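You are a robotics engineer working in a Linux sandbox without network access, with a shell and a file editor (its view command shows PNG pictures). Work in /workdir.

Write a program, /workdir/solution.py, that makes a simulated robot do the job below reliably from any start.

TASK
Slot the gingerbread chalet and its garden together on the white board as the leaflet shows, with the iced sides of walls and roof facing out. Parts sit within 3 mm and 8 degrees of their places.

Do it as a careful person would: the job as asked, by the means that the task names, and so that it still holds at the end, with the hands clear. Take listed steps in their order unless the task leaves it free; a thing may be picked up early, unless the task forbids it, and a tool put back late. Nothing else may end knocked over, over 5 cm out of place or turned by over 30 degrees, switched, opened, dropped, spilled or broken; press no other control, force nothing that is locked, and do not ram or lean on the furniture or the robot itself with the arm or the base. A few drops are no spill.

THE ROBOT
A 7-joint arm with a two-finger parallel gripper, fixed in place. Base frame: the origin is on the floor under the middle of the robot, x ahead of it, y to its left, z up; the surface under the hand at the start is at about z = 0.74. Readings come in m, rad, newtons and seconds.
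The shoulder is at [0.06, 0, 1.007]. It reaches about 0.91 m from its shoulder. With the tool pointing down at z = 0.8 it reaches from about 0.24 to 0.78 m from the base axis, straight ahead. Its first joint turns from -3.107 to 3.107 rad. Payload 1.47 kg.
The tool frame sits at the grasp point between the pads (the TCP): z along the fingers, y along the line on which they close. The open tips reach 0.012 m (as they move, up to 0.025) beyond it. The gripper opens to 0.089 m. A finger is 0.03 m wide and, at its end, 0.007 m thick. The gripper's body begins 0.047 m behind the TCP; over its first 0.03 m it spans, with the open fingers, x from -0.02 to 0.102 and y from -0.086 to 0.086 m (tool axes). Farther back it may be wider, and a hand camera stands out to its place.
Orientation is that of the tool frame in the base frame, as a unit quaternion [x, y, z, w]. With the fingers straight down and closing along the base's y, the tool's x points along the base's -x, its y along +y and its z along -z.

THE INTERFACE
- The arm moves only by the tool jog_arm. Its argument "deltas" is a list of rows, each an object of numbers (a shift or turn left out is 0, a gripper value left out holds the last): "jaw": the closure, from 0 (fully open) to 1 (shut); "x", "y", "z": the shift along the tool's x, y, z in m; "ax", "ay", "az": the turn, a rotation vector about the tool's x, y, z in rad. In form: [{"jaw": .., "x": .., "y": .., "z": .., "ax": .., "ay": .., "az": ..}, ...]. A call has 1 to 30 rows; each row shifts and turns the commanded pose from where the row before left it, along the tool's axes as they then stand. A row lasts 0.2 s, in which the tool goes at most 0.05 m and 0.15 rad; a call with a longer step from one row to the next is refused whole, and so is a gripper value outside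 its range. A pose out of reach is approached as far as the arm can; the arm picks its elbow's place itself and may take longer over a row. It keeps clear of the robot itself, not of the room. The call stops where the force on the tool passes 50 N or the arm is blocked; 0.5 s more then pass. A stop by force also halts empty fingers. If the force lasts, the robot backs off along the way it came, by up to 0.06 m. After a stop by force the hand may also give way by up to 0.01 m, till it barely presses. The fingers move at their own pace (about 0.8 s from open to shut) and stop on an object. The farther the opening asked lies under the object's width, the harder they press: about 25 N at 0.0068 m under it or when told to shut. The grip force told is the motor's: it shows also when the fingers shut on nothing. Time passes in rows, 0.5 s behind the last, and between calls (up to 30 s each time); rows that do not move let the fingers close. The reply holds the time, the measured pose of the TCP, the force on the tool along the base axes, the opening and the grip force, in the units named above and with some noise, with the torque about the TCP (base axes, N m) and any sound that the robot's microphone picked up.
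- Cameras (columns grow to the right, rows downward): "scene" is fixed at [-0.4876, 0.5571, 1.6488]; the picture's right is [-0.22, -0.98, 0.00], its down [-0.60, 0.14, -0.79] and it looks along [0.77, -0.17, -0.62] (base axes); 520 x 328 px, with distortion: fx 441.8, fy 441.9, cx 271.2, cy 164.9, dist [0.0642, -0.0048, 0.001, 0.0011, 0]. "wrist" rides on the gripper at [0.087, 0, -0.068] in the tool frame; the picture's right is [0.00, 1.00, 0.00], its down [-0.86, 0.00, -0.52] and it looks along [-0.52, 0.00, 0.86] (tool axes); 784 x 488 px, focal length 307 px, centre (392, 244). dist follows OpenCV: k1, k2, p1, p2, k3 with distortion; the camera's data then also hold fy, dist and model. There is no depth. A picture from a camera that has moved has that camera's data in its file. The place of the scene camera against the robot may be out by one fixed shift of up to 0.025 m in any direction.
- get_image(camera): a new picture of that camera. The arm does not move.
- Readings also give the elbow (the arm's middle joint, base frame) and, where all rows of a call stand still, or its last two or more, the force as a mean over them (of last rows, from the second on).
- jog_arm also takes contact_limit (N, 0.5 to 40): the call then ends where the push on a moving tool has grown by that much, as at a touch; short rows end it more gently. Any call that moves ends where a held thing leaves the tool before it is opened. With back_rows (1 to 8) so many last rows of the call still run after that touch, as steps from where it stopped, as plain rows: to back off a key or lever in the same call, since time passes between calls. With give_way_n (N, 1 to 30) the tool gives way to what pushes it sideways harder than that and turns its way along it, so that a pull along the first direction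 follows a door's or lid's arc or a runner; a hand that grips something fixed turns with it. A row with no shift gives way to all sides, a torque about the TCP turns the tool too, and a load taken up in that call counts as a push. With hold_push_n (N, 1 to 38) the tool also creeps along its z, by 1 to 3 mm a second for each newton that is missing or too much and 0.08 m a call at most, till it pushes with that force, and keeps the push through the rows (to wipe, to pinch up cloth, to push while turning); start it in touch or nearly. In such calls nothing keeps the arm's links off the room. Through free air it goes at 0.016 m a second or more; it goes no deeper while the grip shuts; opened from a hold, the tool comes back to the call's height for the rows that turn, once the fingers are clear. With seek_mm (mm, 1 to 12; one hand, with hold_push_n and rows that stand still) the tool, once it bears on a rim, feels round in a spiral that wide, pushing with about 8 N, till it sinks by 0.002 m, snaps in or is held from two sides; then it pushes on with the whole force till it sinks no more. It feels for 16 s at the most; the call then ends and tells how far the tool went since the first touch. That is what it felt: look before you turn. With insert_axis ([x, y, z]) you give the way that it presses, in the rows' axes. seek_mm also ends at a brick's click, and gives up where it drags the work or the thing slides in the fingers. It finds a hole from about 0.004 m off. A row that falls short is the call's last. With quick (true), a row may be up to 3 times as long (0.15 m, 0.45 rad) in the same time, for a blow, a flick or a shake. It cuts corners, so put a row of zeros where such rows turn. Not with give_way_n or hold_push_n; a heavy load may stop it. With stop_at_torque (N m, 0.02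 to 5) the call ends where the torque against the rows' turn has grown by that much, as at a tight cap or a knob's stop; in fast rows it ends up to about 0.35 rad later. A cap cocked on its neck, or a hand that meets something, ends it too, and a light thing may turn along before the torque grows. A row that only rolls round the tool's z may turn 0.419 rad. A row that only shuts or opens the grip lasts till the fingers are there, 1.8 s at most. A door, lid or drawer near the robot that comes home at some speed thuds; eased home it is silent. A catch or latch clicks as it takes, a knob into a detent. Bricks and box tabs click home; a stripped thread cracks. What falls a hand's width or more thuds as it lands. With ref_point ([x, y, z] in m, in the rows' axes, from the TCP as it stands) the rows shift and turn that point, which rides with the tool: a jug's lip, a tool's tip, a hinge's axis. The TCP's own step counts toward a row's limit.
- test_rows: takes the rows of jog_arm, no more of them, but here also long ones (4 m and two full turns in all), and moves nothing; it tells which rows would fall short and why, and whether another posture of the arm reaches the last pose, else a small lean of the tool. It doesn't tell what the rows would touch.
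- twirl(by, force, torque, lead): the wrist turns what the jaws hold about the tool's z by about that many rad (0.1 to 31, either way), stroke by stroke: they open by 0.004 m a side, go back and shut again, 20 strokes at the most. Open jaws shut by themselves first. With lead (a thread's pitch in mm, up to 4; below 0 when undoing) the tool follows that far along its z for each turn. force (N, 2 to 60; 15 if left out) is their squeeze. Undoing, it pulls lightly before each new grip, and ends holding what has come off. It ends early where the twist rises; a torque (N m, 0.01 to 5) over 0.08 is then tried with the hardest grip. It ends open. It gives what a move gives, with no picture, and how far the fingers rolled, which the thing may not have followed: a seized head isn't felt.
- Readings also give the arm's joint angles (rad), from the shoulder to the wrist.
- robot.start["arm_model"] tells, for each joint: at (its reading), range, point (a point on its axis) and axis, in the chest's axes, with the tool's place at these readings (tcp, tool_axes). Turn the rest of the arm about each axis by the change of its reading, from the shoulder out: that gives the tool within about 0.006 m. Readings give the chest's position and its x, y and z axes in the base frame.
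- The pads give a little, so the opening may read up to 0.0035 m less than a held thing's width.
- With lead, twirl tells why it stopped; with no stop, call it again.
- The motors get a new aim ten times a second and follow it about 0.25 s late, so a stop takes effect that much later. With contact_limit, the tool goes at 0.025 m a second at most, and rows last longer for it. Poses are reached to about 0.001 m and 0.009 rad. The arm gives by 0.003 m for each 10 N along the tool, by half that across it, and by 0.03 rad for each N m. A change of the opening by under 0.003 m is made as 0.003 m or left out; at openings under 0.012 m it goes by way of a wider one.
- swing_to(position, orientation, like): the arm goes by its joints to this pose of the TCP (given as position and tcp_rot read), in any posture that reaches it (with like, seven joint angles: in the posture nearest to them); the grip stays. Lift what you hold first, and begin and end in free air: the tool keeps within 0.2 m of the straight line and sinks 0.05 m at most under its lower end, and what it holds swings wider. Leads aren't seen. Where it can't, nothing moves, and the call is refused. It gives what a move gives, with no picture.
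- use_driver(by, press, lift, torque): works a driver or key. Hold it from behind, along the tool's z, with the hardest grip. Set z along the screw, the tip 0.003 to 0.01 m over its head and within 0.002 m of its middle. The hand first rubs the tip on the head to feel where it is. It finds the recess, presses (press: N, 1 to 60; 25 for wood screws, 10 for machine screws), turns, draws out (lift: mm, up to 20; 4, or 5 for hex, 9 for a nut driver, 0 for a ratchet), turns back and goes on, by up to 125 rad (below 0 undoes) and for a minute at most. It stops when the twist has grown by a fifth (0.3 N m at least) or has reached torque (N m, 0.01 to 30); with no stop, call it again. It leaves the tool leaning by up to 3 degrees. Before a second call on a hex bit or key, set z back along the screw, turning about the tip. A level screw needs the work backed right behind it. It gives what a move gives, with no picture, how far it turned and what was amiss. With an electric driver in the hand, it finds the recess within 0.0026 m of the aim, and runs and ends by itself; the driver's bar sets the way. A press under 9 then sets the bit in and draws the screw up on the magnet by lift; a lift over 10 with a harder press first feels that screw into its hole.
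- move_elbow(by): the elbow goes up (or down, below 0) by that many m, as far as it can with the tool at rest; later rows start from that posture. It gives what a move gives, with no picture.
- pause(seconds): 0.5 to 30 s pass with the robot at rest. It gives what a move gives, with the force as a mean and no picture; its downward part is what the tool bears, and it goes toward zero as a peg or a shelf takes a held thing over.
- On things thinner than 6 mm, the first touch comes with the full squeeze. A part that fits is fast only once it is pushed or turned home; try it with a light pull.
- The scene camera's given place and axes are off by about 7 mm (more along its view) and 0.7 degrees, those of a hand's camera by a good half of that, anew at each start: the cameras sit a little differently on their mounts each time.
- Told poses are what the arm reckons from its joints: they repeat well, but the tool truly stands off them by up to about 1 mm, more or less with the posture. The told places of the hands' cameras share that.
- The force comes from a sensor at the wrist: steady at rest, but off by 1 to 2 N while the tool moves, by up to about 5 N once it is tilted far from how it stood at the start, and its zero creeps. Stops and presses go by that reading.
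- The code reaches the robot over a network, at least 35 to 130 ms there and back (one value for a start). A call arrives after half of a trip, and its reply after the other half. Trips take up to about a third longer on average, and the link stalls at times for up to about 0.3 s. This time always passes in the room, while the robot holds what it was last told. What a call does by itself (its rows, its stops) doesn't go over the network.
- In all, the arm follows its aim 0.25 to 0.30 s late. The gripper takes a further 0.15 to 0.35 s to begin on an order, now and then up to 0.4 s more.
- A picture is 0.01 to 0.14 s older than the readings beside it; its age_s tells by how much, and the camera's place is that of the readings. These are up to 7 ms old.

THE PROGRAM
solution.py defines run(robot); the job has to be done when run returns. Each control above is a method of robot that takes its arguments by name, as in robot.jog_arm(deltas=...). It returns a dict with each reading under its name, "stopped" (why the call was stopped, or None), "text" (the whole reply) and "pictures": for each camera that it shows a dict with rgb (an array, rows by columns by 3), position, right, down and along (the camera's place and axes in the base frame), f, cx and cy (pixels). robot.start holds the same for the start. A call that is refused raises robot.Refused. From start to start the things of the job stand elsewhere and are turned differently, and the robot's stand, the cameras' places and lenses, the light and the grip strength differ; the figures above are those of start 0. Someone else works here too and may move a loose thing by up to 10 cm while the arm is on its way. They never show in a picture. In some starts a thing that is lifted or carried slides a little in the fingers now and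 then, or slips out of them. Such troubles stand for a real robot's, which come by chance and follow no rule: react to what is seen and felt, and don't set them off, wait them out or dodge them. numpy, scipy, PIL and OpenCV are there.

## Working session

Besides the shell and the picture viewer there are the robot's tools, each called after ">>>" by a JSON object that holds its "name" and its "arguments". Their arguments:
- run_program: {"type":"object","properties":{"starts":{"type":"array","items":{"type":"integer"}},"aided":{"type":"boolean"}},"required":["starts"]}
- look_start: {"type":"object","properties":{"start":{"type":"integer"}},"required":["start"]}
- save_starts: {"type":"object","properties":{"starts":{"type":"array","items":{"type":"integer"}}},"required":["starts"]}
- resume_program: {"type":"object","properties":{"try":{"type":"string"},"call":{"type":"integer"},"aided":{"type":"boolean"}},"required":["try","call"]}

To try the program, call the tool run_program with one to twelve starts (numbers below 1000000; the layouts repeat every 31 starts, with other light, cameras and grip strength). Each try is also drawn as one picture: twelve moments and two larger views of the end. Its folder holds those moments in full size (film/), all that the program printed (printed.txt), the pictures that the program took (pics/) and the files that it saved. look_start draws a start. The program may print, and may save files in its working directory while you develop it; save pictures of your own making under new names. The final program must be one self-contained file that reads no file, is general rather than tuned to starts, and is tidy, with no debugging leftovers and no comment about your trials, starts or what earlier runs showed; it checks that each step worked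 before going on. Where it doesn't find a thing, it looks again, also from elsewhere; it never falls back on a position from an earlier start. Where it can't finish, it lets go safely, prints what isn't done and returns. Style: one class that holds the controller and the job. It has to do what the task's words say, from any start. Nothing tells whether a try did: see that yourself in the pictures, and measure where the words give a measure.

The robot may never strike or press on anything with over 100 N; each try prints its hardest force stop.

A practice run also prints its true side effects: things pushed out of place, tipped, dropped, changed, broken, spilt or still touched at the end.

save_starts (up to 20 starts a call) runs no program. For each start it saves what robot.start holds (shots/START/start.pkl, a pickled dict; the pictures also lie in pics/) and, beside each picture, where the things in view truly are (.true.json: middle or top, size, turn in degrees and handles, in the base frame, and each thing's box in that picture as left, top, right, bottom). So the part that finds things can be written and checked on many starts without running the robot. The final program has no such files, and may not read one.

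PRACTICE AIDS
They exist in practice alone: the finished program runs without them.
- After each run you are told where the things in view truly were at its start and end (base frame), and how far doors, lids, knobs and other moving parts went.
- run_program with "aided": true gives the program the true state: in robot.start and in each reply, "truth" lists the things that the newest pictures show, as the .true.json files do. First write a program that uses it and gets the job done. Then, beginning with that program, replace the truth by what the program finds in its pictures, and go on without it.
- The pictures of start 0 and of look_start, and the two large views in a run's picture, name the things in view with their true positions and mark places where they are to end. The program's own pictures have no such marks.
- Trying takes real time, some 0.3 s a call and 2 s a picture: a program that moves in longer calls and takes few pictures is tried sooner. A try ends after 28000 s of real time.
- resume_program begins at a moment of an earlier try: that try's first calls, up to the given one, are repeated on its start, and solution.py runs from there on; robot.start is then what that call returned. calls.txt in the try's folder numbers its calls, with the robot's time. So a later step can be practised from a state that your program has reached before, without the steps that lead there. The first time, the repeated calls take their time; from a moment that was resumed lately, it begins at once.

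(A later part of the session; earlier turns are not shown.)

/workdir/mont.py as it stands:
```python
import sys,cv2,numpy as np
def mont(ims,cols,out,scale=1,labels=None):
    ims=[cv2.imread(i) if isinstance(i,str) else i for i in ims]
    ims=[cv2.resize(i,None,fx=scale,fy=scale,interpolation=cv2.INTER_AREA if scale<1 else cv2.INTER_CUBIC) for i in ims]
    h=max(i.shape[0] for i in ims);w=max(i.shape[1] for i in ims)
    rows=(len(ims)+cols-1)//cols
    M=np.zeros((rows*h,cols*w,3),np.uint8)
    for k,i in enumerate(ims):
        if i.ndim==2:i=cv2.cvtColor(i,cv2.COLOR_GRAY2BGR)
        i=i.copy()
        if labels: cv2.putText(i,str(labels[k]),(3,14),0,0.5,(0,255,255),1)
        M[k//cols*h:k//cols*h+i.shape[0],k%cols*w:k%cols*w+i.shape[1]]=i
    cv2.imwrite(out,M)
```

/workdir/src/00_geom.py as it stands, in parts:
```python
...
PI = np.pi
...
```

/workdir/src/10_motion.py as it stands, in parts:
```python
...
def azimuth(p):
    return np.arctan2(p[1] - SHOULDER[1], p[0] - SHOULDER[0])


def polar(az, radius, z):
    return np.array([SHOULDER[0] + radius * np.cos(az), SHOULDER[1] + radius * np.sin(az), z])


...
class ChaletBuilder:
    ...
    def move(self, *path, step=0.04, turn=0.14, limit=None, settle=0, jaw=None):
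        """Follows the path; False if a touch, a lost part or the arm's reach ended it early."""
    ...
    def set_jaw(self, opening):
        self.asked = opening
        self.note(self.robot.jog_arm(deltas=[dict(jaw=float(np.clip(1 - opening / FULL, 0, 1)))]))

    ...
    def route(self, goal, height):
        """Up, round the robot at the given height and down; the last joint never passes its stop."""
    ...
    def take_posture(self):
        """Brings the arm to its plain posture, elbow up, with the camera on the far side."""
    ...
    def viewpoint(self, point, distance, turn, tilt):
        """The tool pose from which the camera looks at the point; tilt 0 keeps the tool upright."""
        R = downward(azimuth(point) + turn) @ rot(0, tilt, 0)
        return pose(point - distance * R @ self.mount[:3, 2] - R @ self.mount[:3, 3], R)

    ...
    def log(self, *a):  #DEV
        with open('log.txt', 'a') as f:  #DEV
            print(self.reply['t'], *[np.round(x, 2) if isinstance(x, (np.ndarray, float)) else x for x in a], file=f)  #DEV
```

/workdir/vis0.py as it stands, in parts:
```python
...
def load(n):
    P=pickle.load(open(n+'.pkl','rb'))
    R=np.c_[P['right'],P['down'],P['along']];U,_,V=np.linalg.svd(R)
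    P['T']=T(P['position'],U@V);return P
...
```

View /workdir/v/a.png

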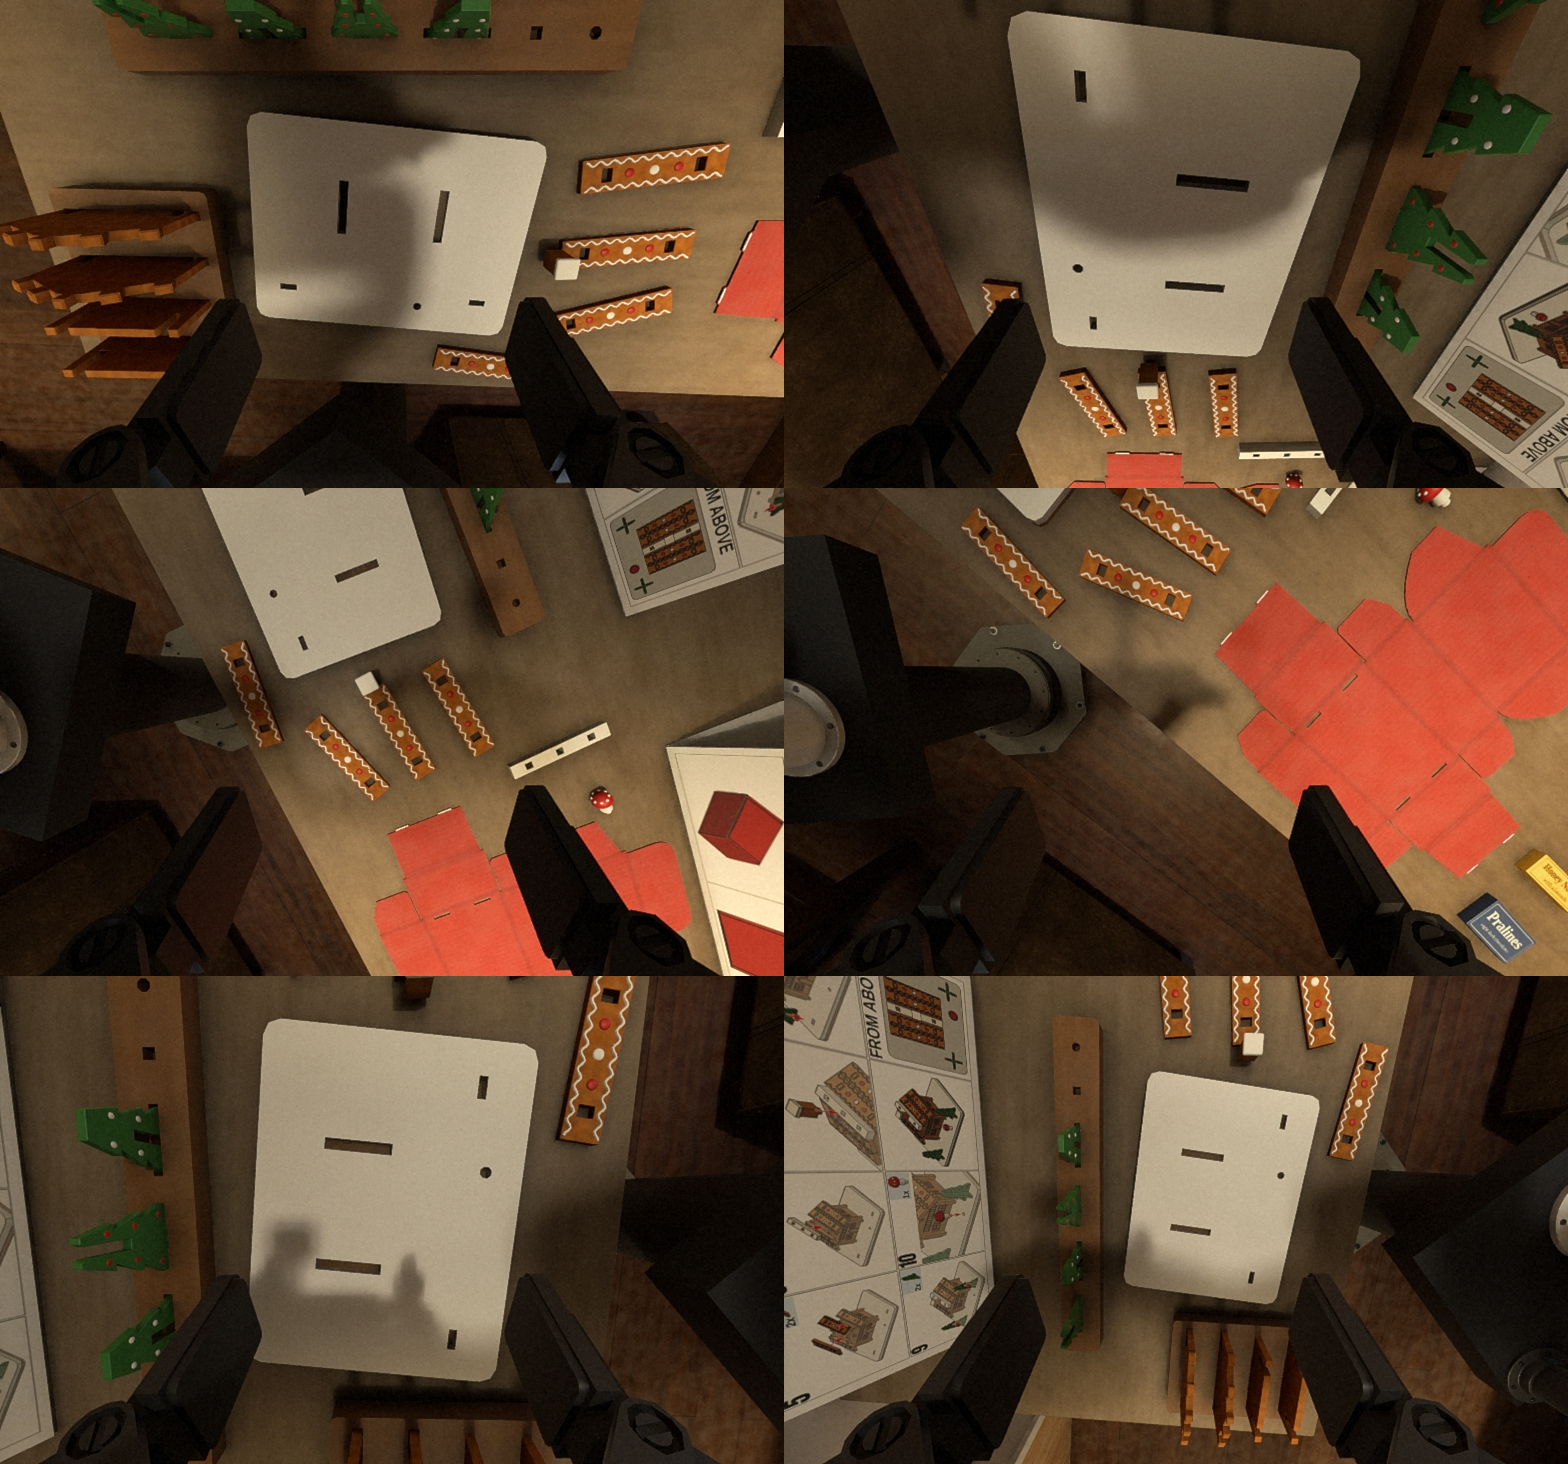

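```bash
cd /workdir && python3 -c "
from mont import mont
mont(['runs/008_start1/held0.png','runs/008_start1/held1.png','runs/009_start1/held0.png','runs/009_start1/held1.png','runs/009_start1/held2.png','runs/009_start1/held3.png'],2,'v/a.png',1)
mont(['runs/009_start1/part%d.png'%k for k in range(11,16)]+['runs/008_start1/pre0.png'],2,'v/b.png',1)
"; cat vis0.py; cat meas.py | head -40
```

```text
import numpy as np, cv2, pickle
from scipy.spatial.transform import Rotation as Rot
from scipy.optimize import least_squares
def T(p=(0,0,0),R=None):
    M=np.eye(4);M[:3,3]=p
    if R is not None:M[:3,:3]=R
    return M
def tw(x): return T(x[:3],Rot.from_rotvec(x[3:]).as_matrix())
def rz(a): return Rot.from_rotvec([0,0,a]).as_matrix()
def load(n):
    P=pickle.load(open(n+'.pkl','rb'))
    R=np.c_[P['right'],P['down'],P['along']];U,_,V=np.linalg.svd(R)
    P['T']=T(P['position'],U@V);return P
def proj(Tc,X):
    q=(X-Tc[:3,3])@Tc[:3,:3]
    return np.c_[306.6*q[:,0]/q[:,2]+392,306.6*q[:,1]/q[:,2]+244]
def ortho(P,Tc,M,x0,x1,y0,y1,s):
    "plane z=0 of frame M, mm; s px/mm; y up"
    xs=x0+(np.arange(int((x1-x0)*s))+.5)/s;ys=y1-(np.arange(int((y1-y0)*s))+.5)/s
    X,Y=np.meshgrid(xs,ys);Q=np.c_[X.ravel(),Y.ravel(),0*X.ravel()]/1000@M[:3,:3].T+M[:3,3]
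    u=proj(Tc,Q).astype(np.float32).reshape(*X.shape,2)
    return cv2.remap(P['rgb'][...,::-1].copy(),u[...,0],u[...,1],cv2.INTER_CUBIC)
def grid(im,x0,x1,y0,y1,s,step=10,gain=1.0):
    im=np.clip(im*gain,0,255).astype(np.uint8);o=im.copy()
    for x in range(int(np.ceil(x0/step))*step,int(x1)+1,step):
        u=int(round((x-x0)*s));cv2.line(o,(u,0),(u,im.shape[0]),(255,255,0),1);cv2.putText(im,str(x),(u+2,10),0,.4,(255,0,255),1);cv2.putText(o,str(x),(u+2,10),0,.4,(255,0,255),1)
    for y in range(int(np.ceil(y0/step))*step,int(y1)+1,step):
        v=int(round((y1-y)*s));cv2.line(o,(0,v),(im.shape[1],v),(255,255,0),1);cv2.putText(im,str(y),(0,v-2),0,.4,(255,0,255),1);cv2.putText(o,str(y),(0,v-2),0,.4,(255,0,255),1)
    return cv2.addWeighted(im,.65,o,.35,0)
from cal0 import *
from mont import mont
x=np.load('x1.npy');B=np.load('B1.npy')
segs=[((-115,-100,0),(115,-100,0)),((130,-85,0),(130,85,0)),((115,100,0),(-115,100,0)),((-130,85,0),(-130,-85,0))]
X,D=sample_edges(segs)
def cam(n):
    P=load('runs/'+n);C=P['T']@tw(x[:6]);y=np.zeros(6)
    for w in (4,2.5):
        M=lambda y:np.linalg.inv(B)@T(y[:3])@C@tw(np.r_[0,0,0,y[3:]])
        u,nn,ok=find(P,M(y),X,D,w,-1)
        if ok.sum()<20: break
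        f=lambda y:((proj(M(y),X[ok])-u[ok])*nn[ok]).sum(1)
        y=least_squares(lambda y:np.r_[f(y),y[:3]*1000,y[3:]*1000],y,loss='cauchy',f_scale=.4,x_scale=1e-3).x
    return P,T(y[:3])@C@tw(np.r_[0,0,0,y[3:]])
def O(n,c,yaw,box,s=8,gain=1.2):
    P,C=cam(n);return grid(ortho(P,C,T(c,rz(np.radians(yaw))),*box,s),*box,s,10,gain)
if __name__=='__main__':
    a=O('008_start1/flat0',[.526,-.013,.7635],-88,(-65,65,-40,40),10)
    b=O('008_start1/flat1',[.484,-.145,.7635],-87,(-65,65,-50,50),10)
    cv2.imwrite('v/a.png',np.vstack([a,b]))
```

View /workdir/v/a.png

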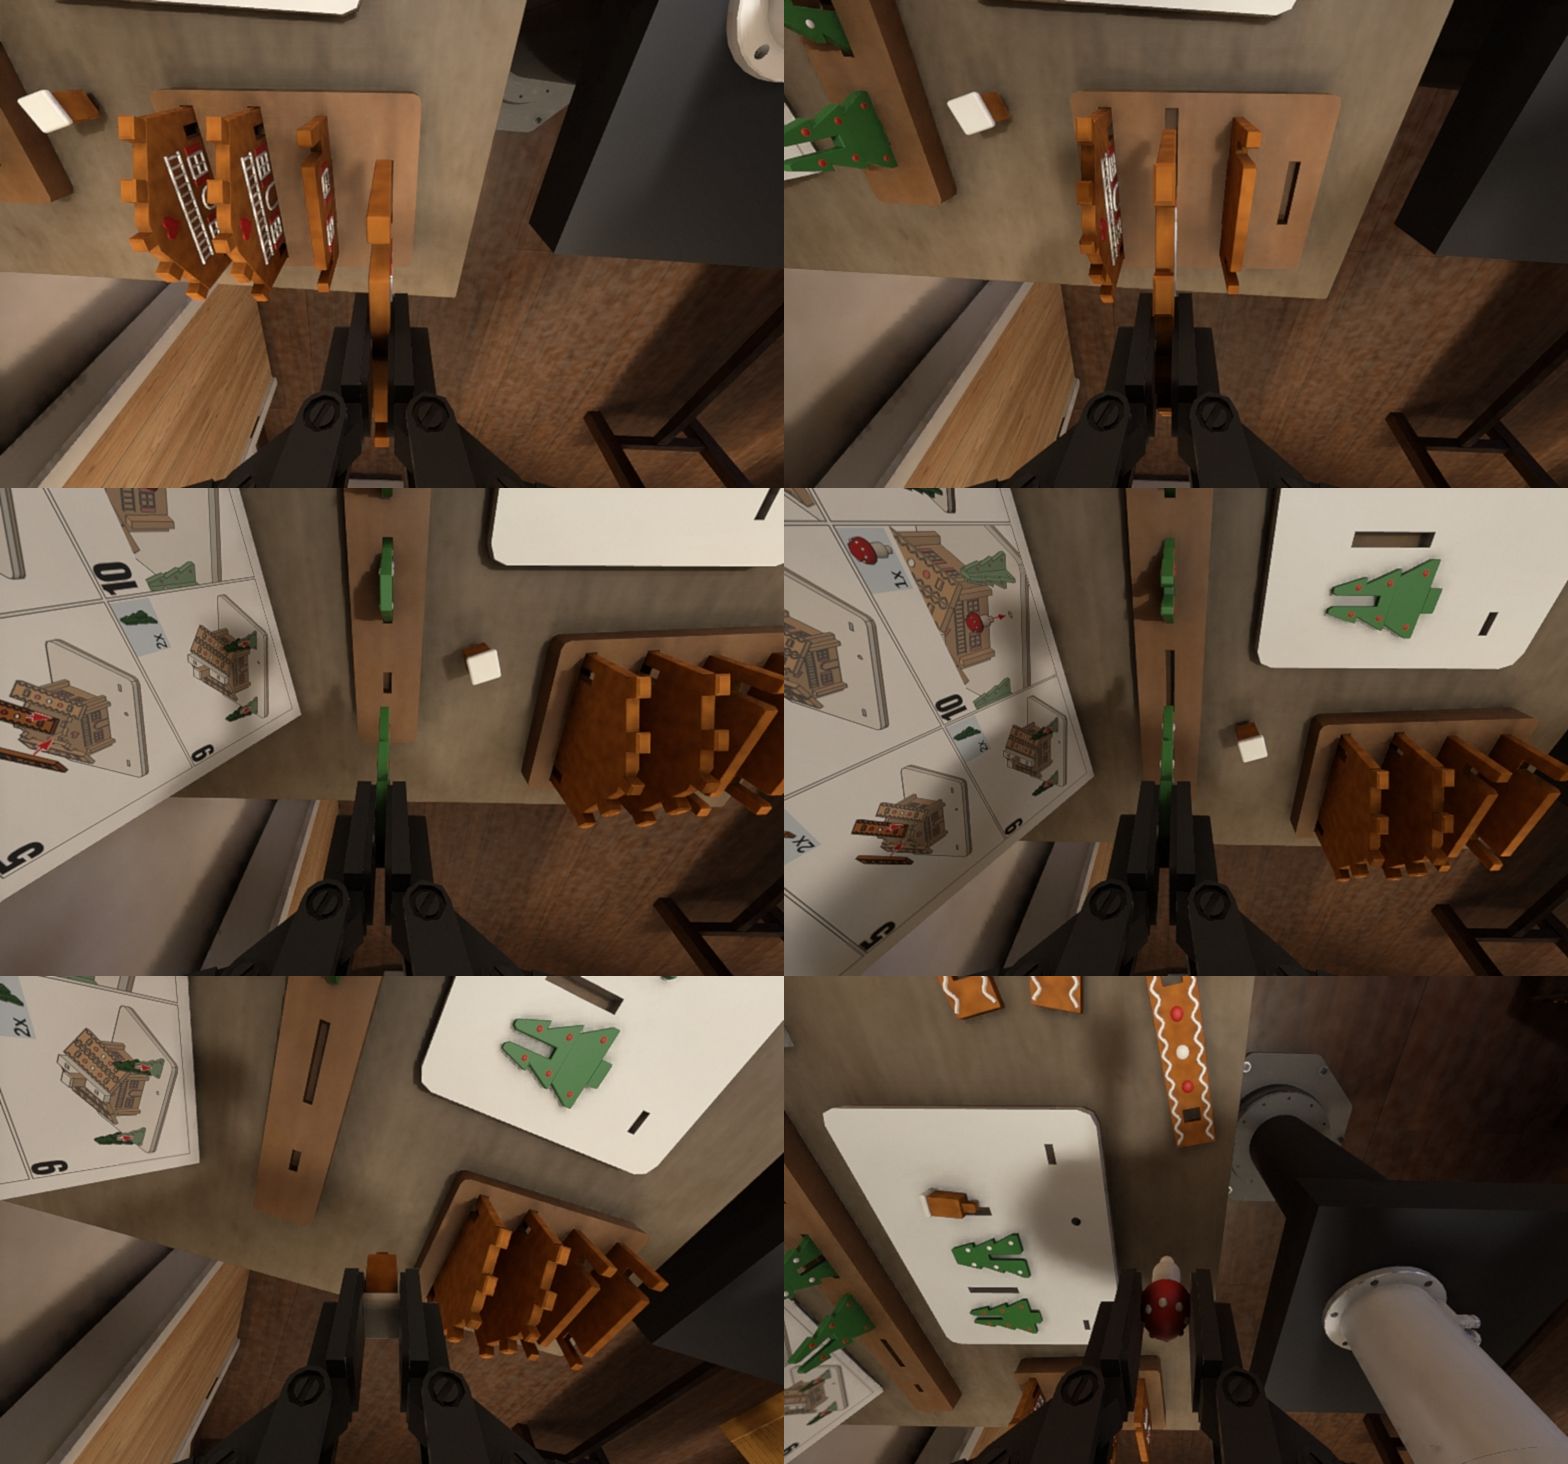

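View /workdir/v/b.png

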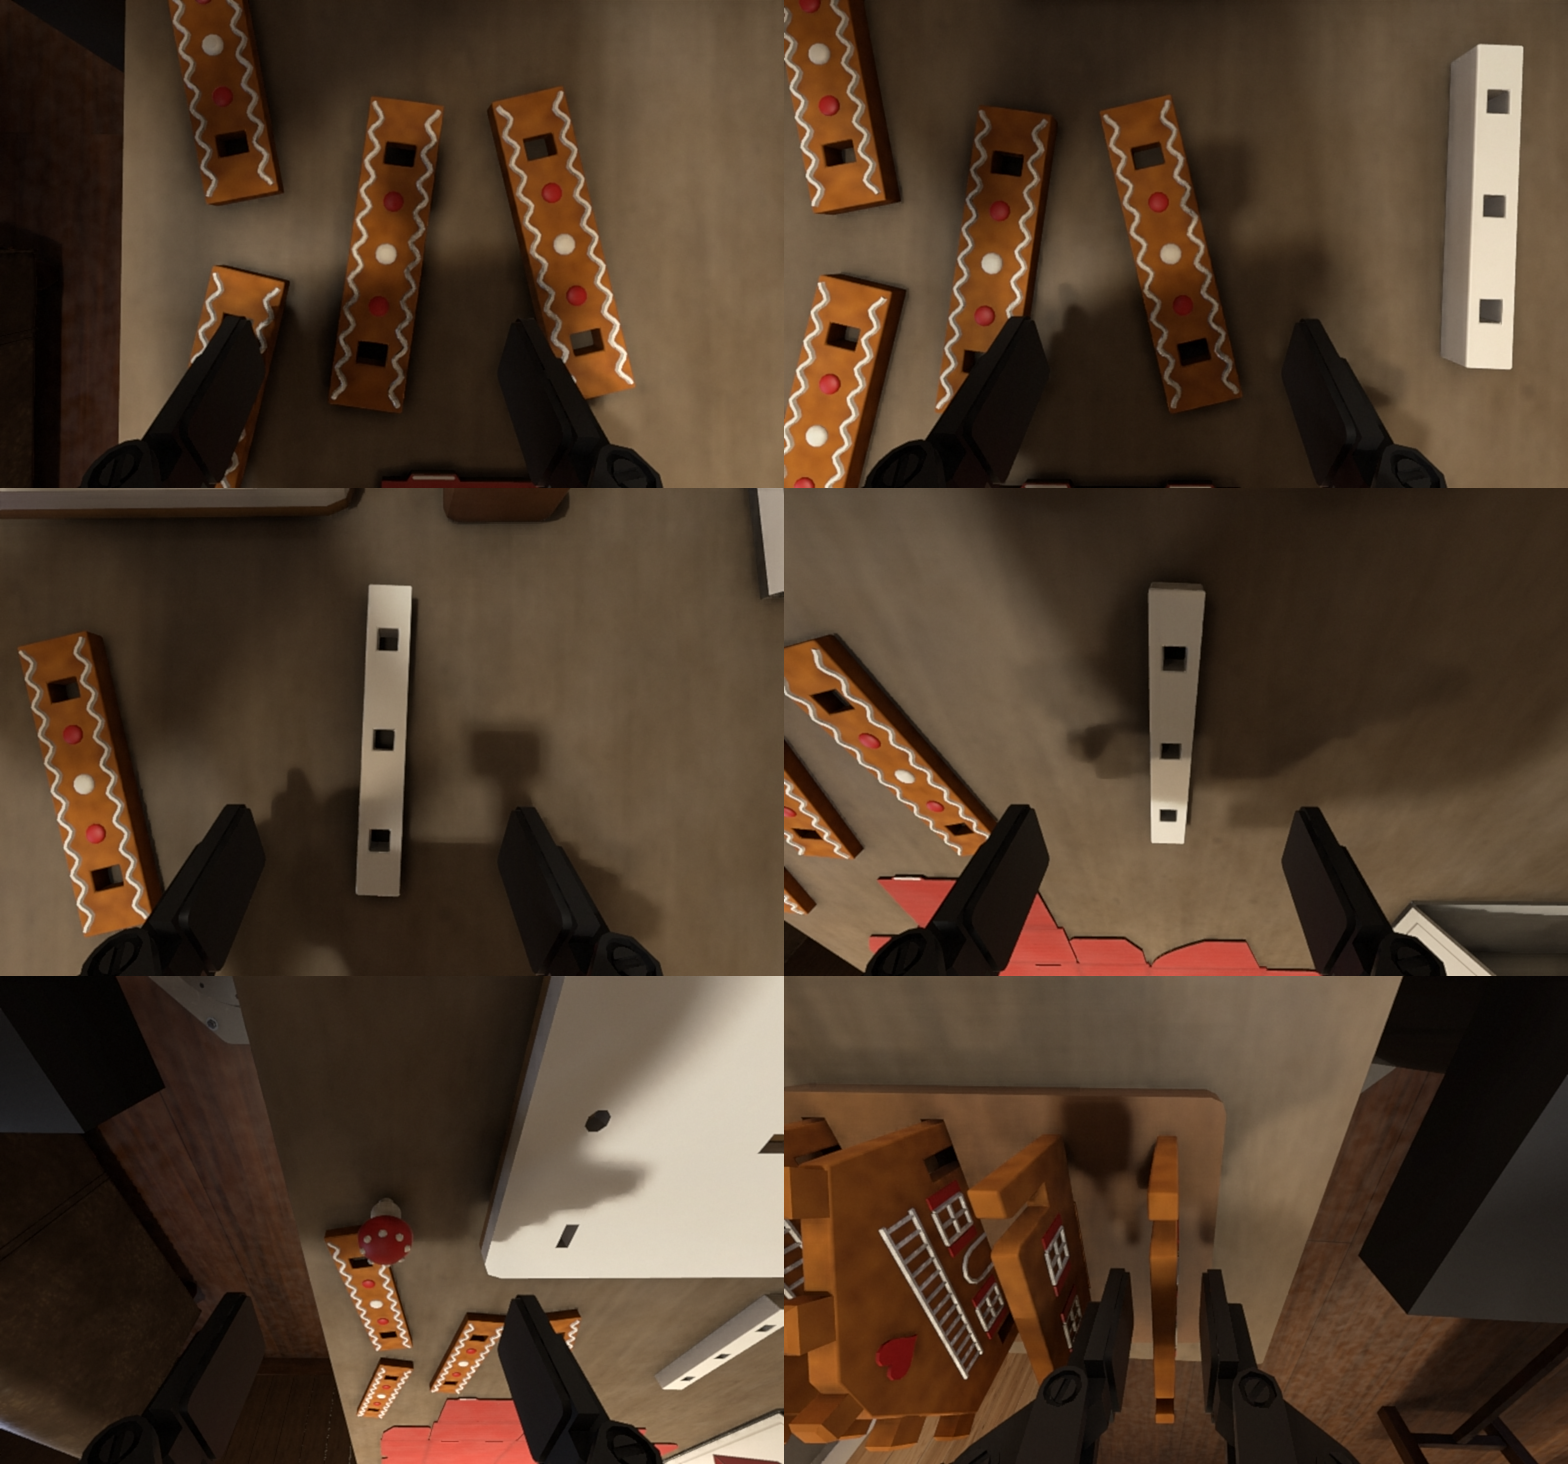

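```bash
cd /workdir && python3 -c "
from mont import mont
import glob
mont([glob.glob('shots/%d/pics/*scene.png'%k)[0] for k in range(30)],5,'v/a.png',.62,list(range(30)))
"; python3 - <<'E'
import pickle,json,glob,numpy as np
for k in range(31):
    s=pickle.load(open(f'/workdir/shots/{k}/start.pkl','rb'))
    t=json.load(open(glob.glob(f'/workdir/shots/{k}/pics/*scene.true.json')[0]))
    t=t if isinstance(t,list) else list(t.values())[-1]
    b=[x for x in t if 'board' in x['name']][0]
    az=lambda p:round(np.degrees(np.arctan2(p[1],p[0]-.06)))
    print(k,az(s['position']),az(b['centre']),round(np.hypot(b['centre'][0]-.06,b['centre'][1]),2),end=' | ')
E
```

```text
0 12 38 0.51 | 1 -5 -12 0.4 | 2 28 37 0.47 | 3 38 54 0.49 | 4 75 56 0.42 | 5 44 53 0.42 | 6 76 62 0.47 | 7 1 41 0.47 | 8 -8 48 0.5 | 9 38 46 0.49 | 10 84 42 0.45 | 11 43 47 0.44 | 12 -11 37 0.4 | 13 83 53 0.46 | 14 29 11 0.39 | 15 37 55 0.41 | 16 5 40 0.47 | 17 85 58 0.51 | 18 74 48 0.4 | 19 70 67 0.44 | 20 42 51 0.44 | 21 -26 -14 0.34 | 22 19 10 0.37 | 23 25 43 0.55 | 24 -4 48 0.48 | 25 85 59 0.45 | 26 31 37 0.42 | 27 33 -10 0.35 | 28 -10 10 0.37 | 29 48 11 0.39 | 30 73 35 0.51 | 
```

View /workdir/v/a.png

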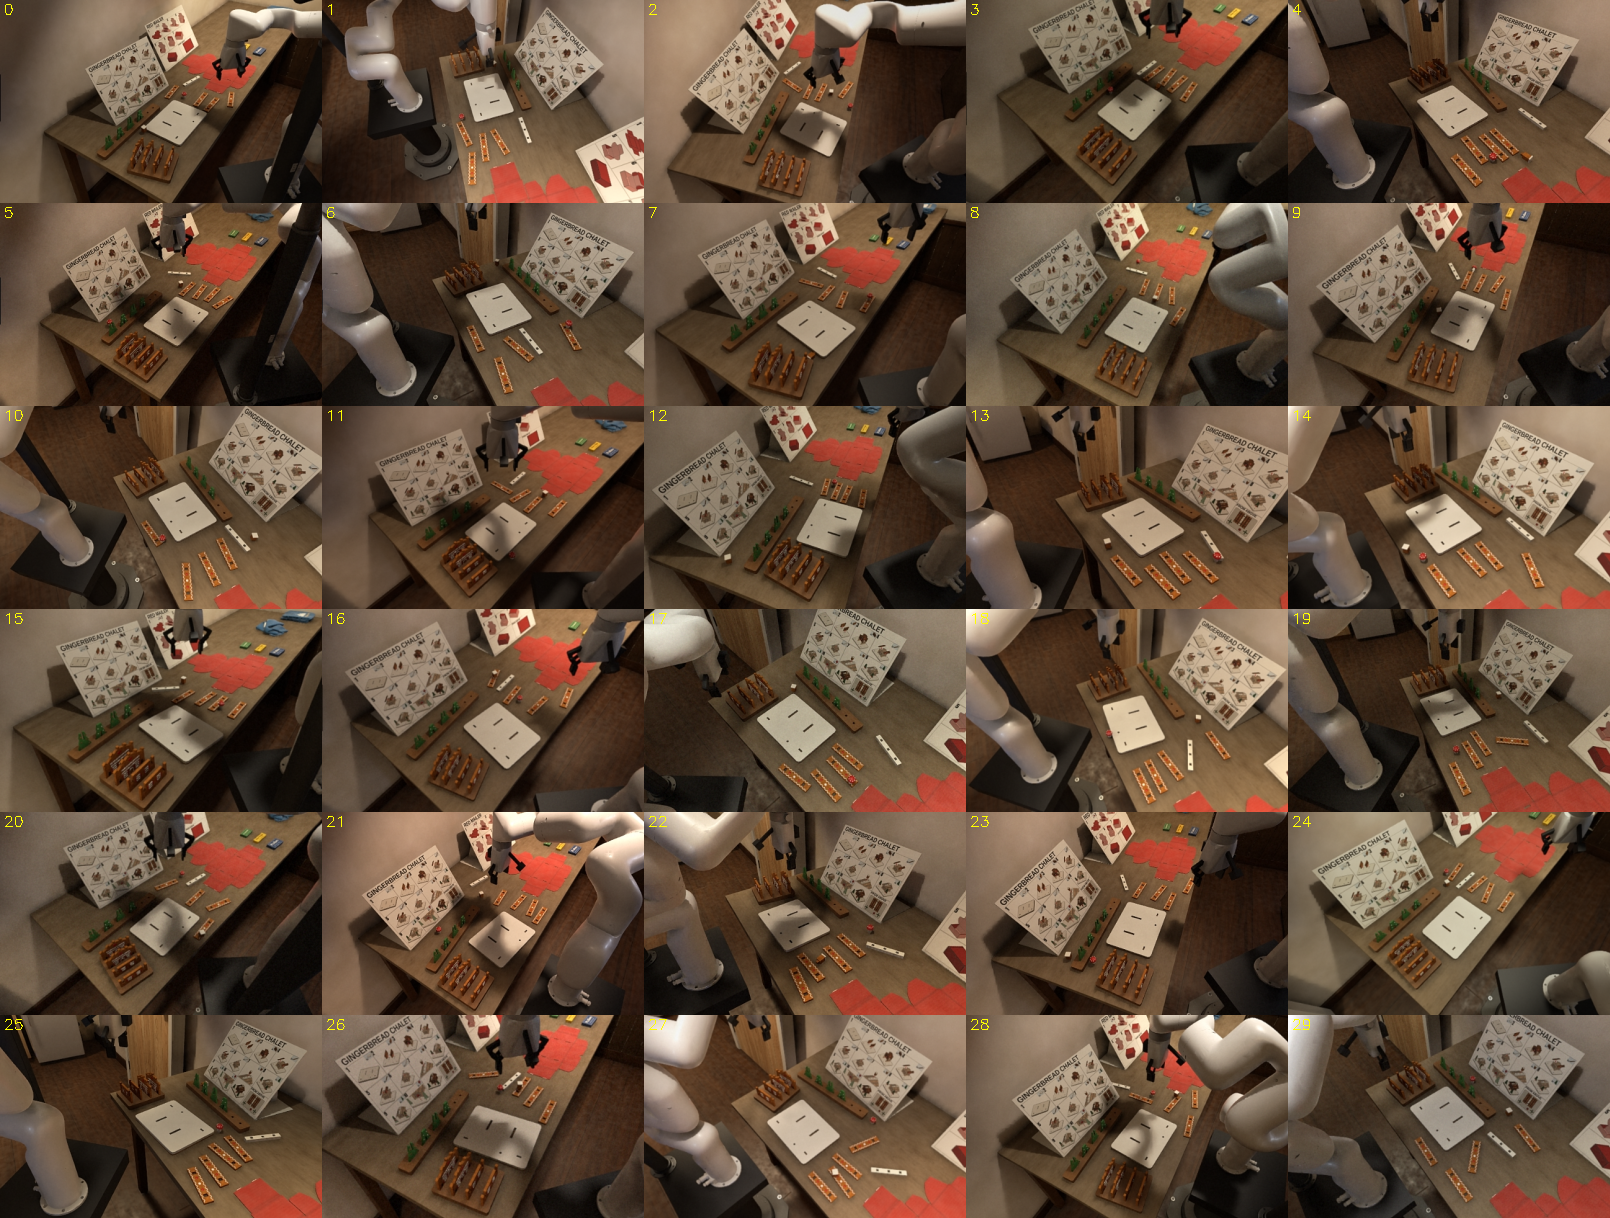

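```bash
cd /workdir && cat > e9.py <<'E'

def run(robot):
    import pickle
    b=ChaletBuilder(robot)
    B=np.array(robot.start['truth'][0]['centre'])+[0,0,.008]
    out=dict(truth=robot.start['truth'],mount=b.mount,pics=[],start=robot.start['pictures'])
    def pic():
        r=robot.get_image(camera='wrist');P=r['pictures']['wrist'];out['pics'].append(dict(P,tool=b.tool,opening=b.opening,truth=r.get('truth')));b.log(b.joints,b.tool[:3,3])
    b.take_posture();b.set_jaw(0.012)
    az=azimuth(B)
    V=[b.viewpoint(B,.30,PI,0.2),b.viewpoint(B,.24,1.5*PI,0.0),
       b.viewpoint(polar(az-.4,.52,.74),.38,1.5*PI,0.45),b.viewpoint(polar(az-.75,.50,.74),.38,PI,0.55),
       b.viewpoint(B,.24,.5*PI,0.45),b.viewpoint(polar(az+.35,.52,.74),.38,.5*PI,0.45),b.viewpoint(polar(az+.65,.48,.74),.38,PI,0.55),
       b.viewpoint(polar(az-.1,.60,.74),.38,PI,0.7)]
    for M in V:
        b.move(*b.route(M,0.9),settle=2);pic()
    pickle.dump(out,open('survey.pkl','wb'))
E
cat src/00_geom.py src/10_motion.py e9.py > solution.py
```

```text
(no output)
```

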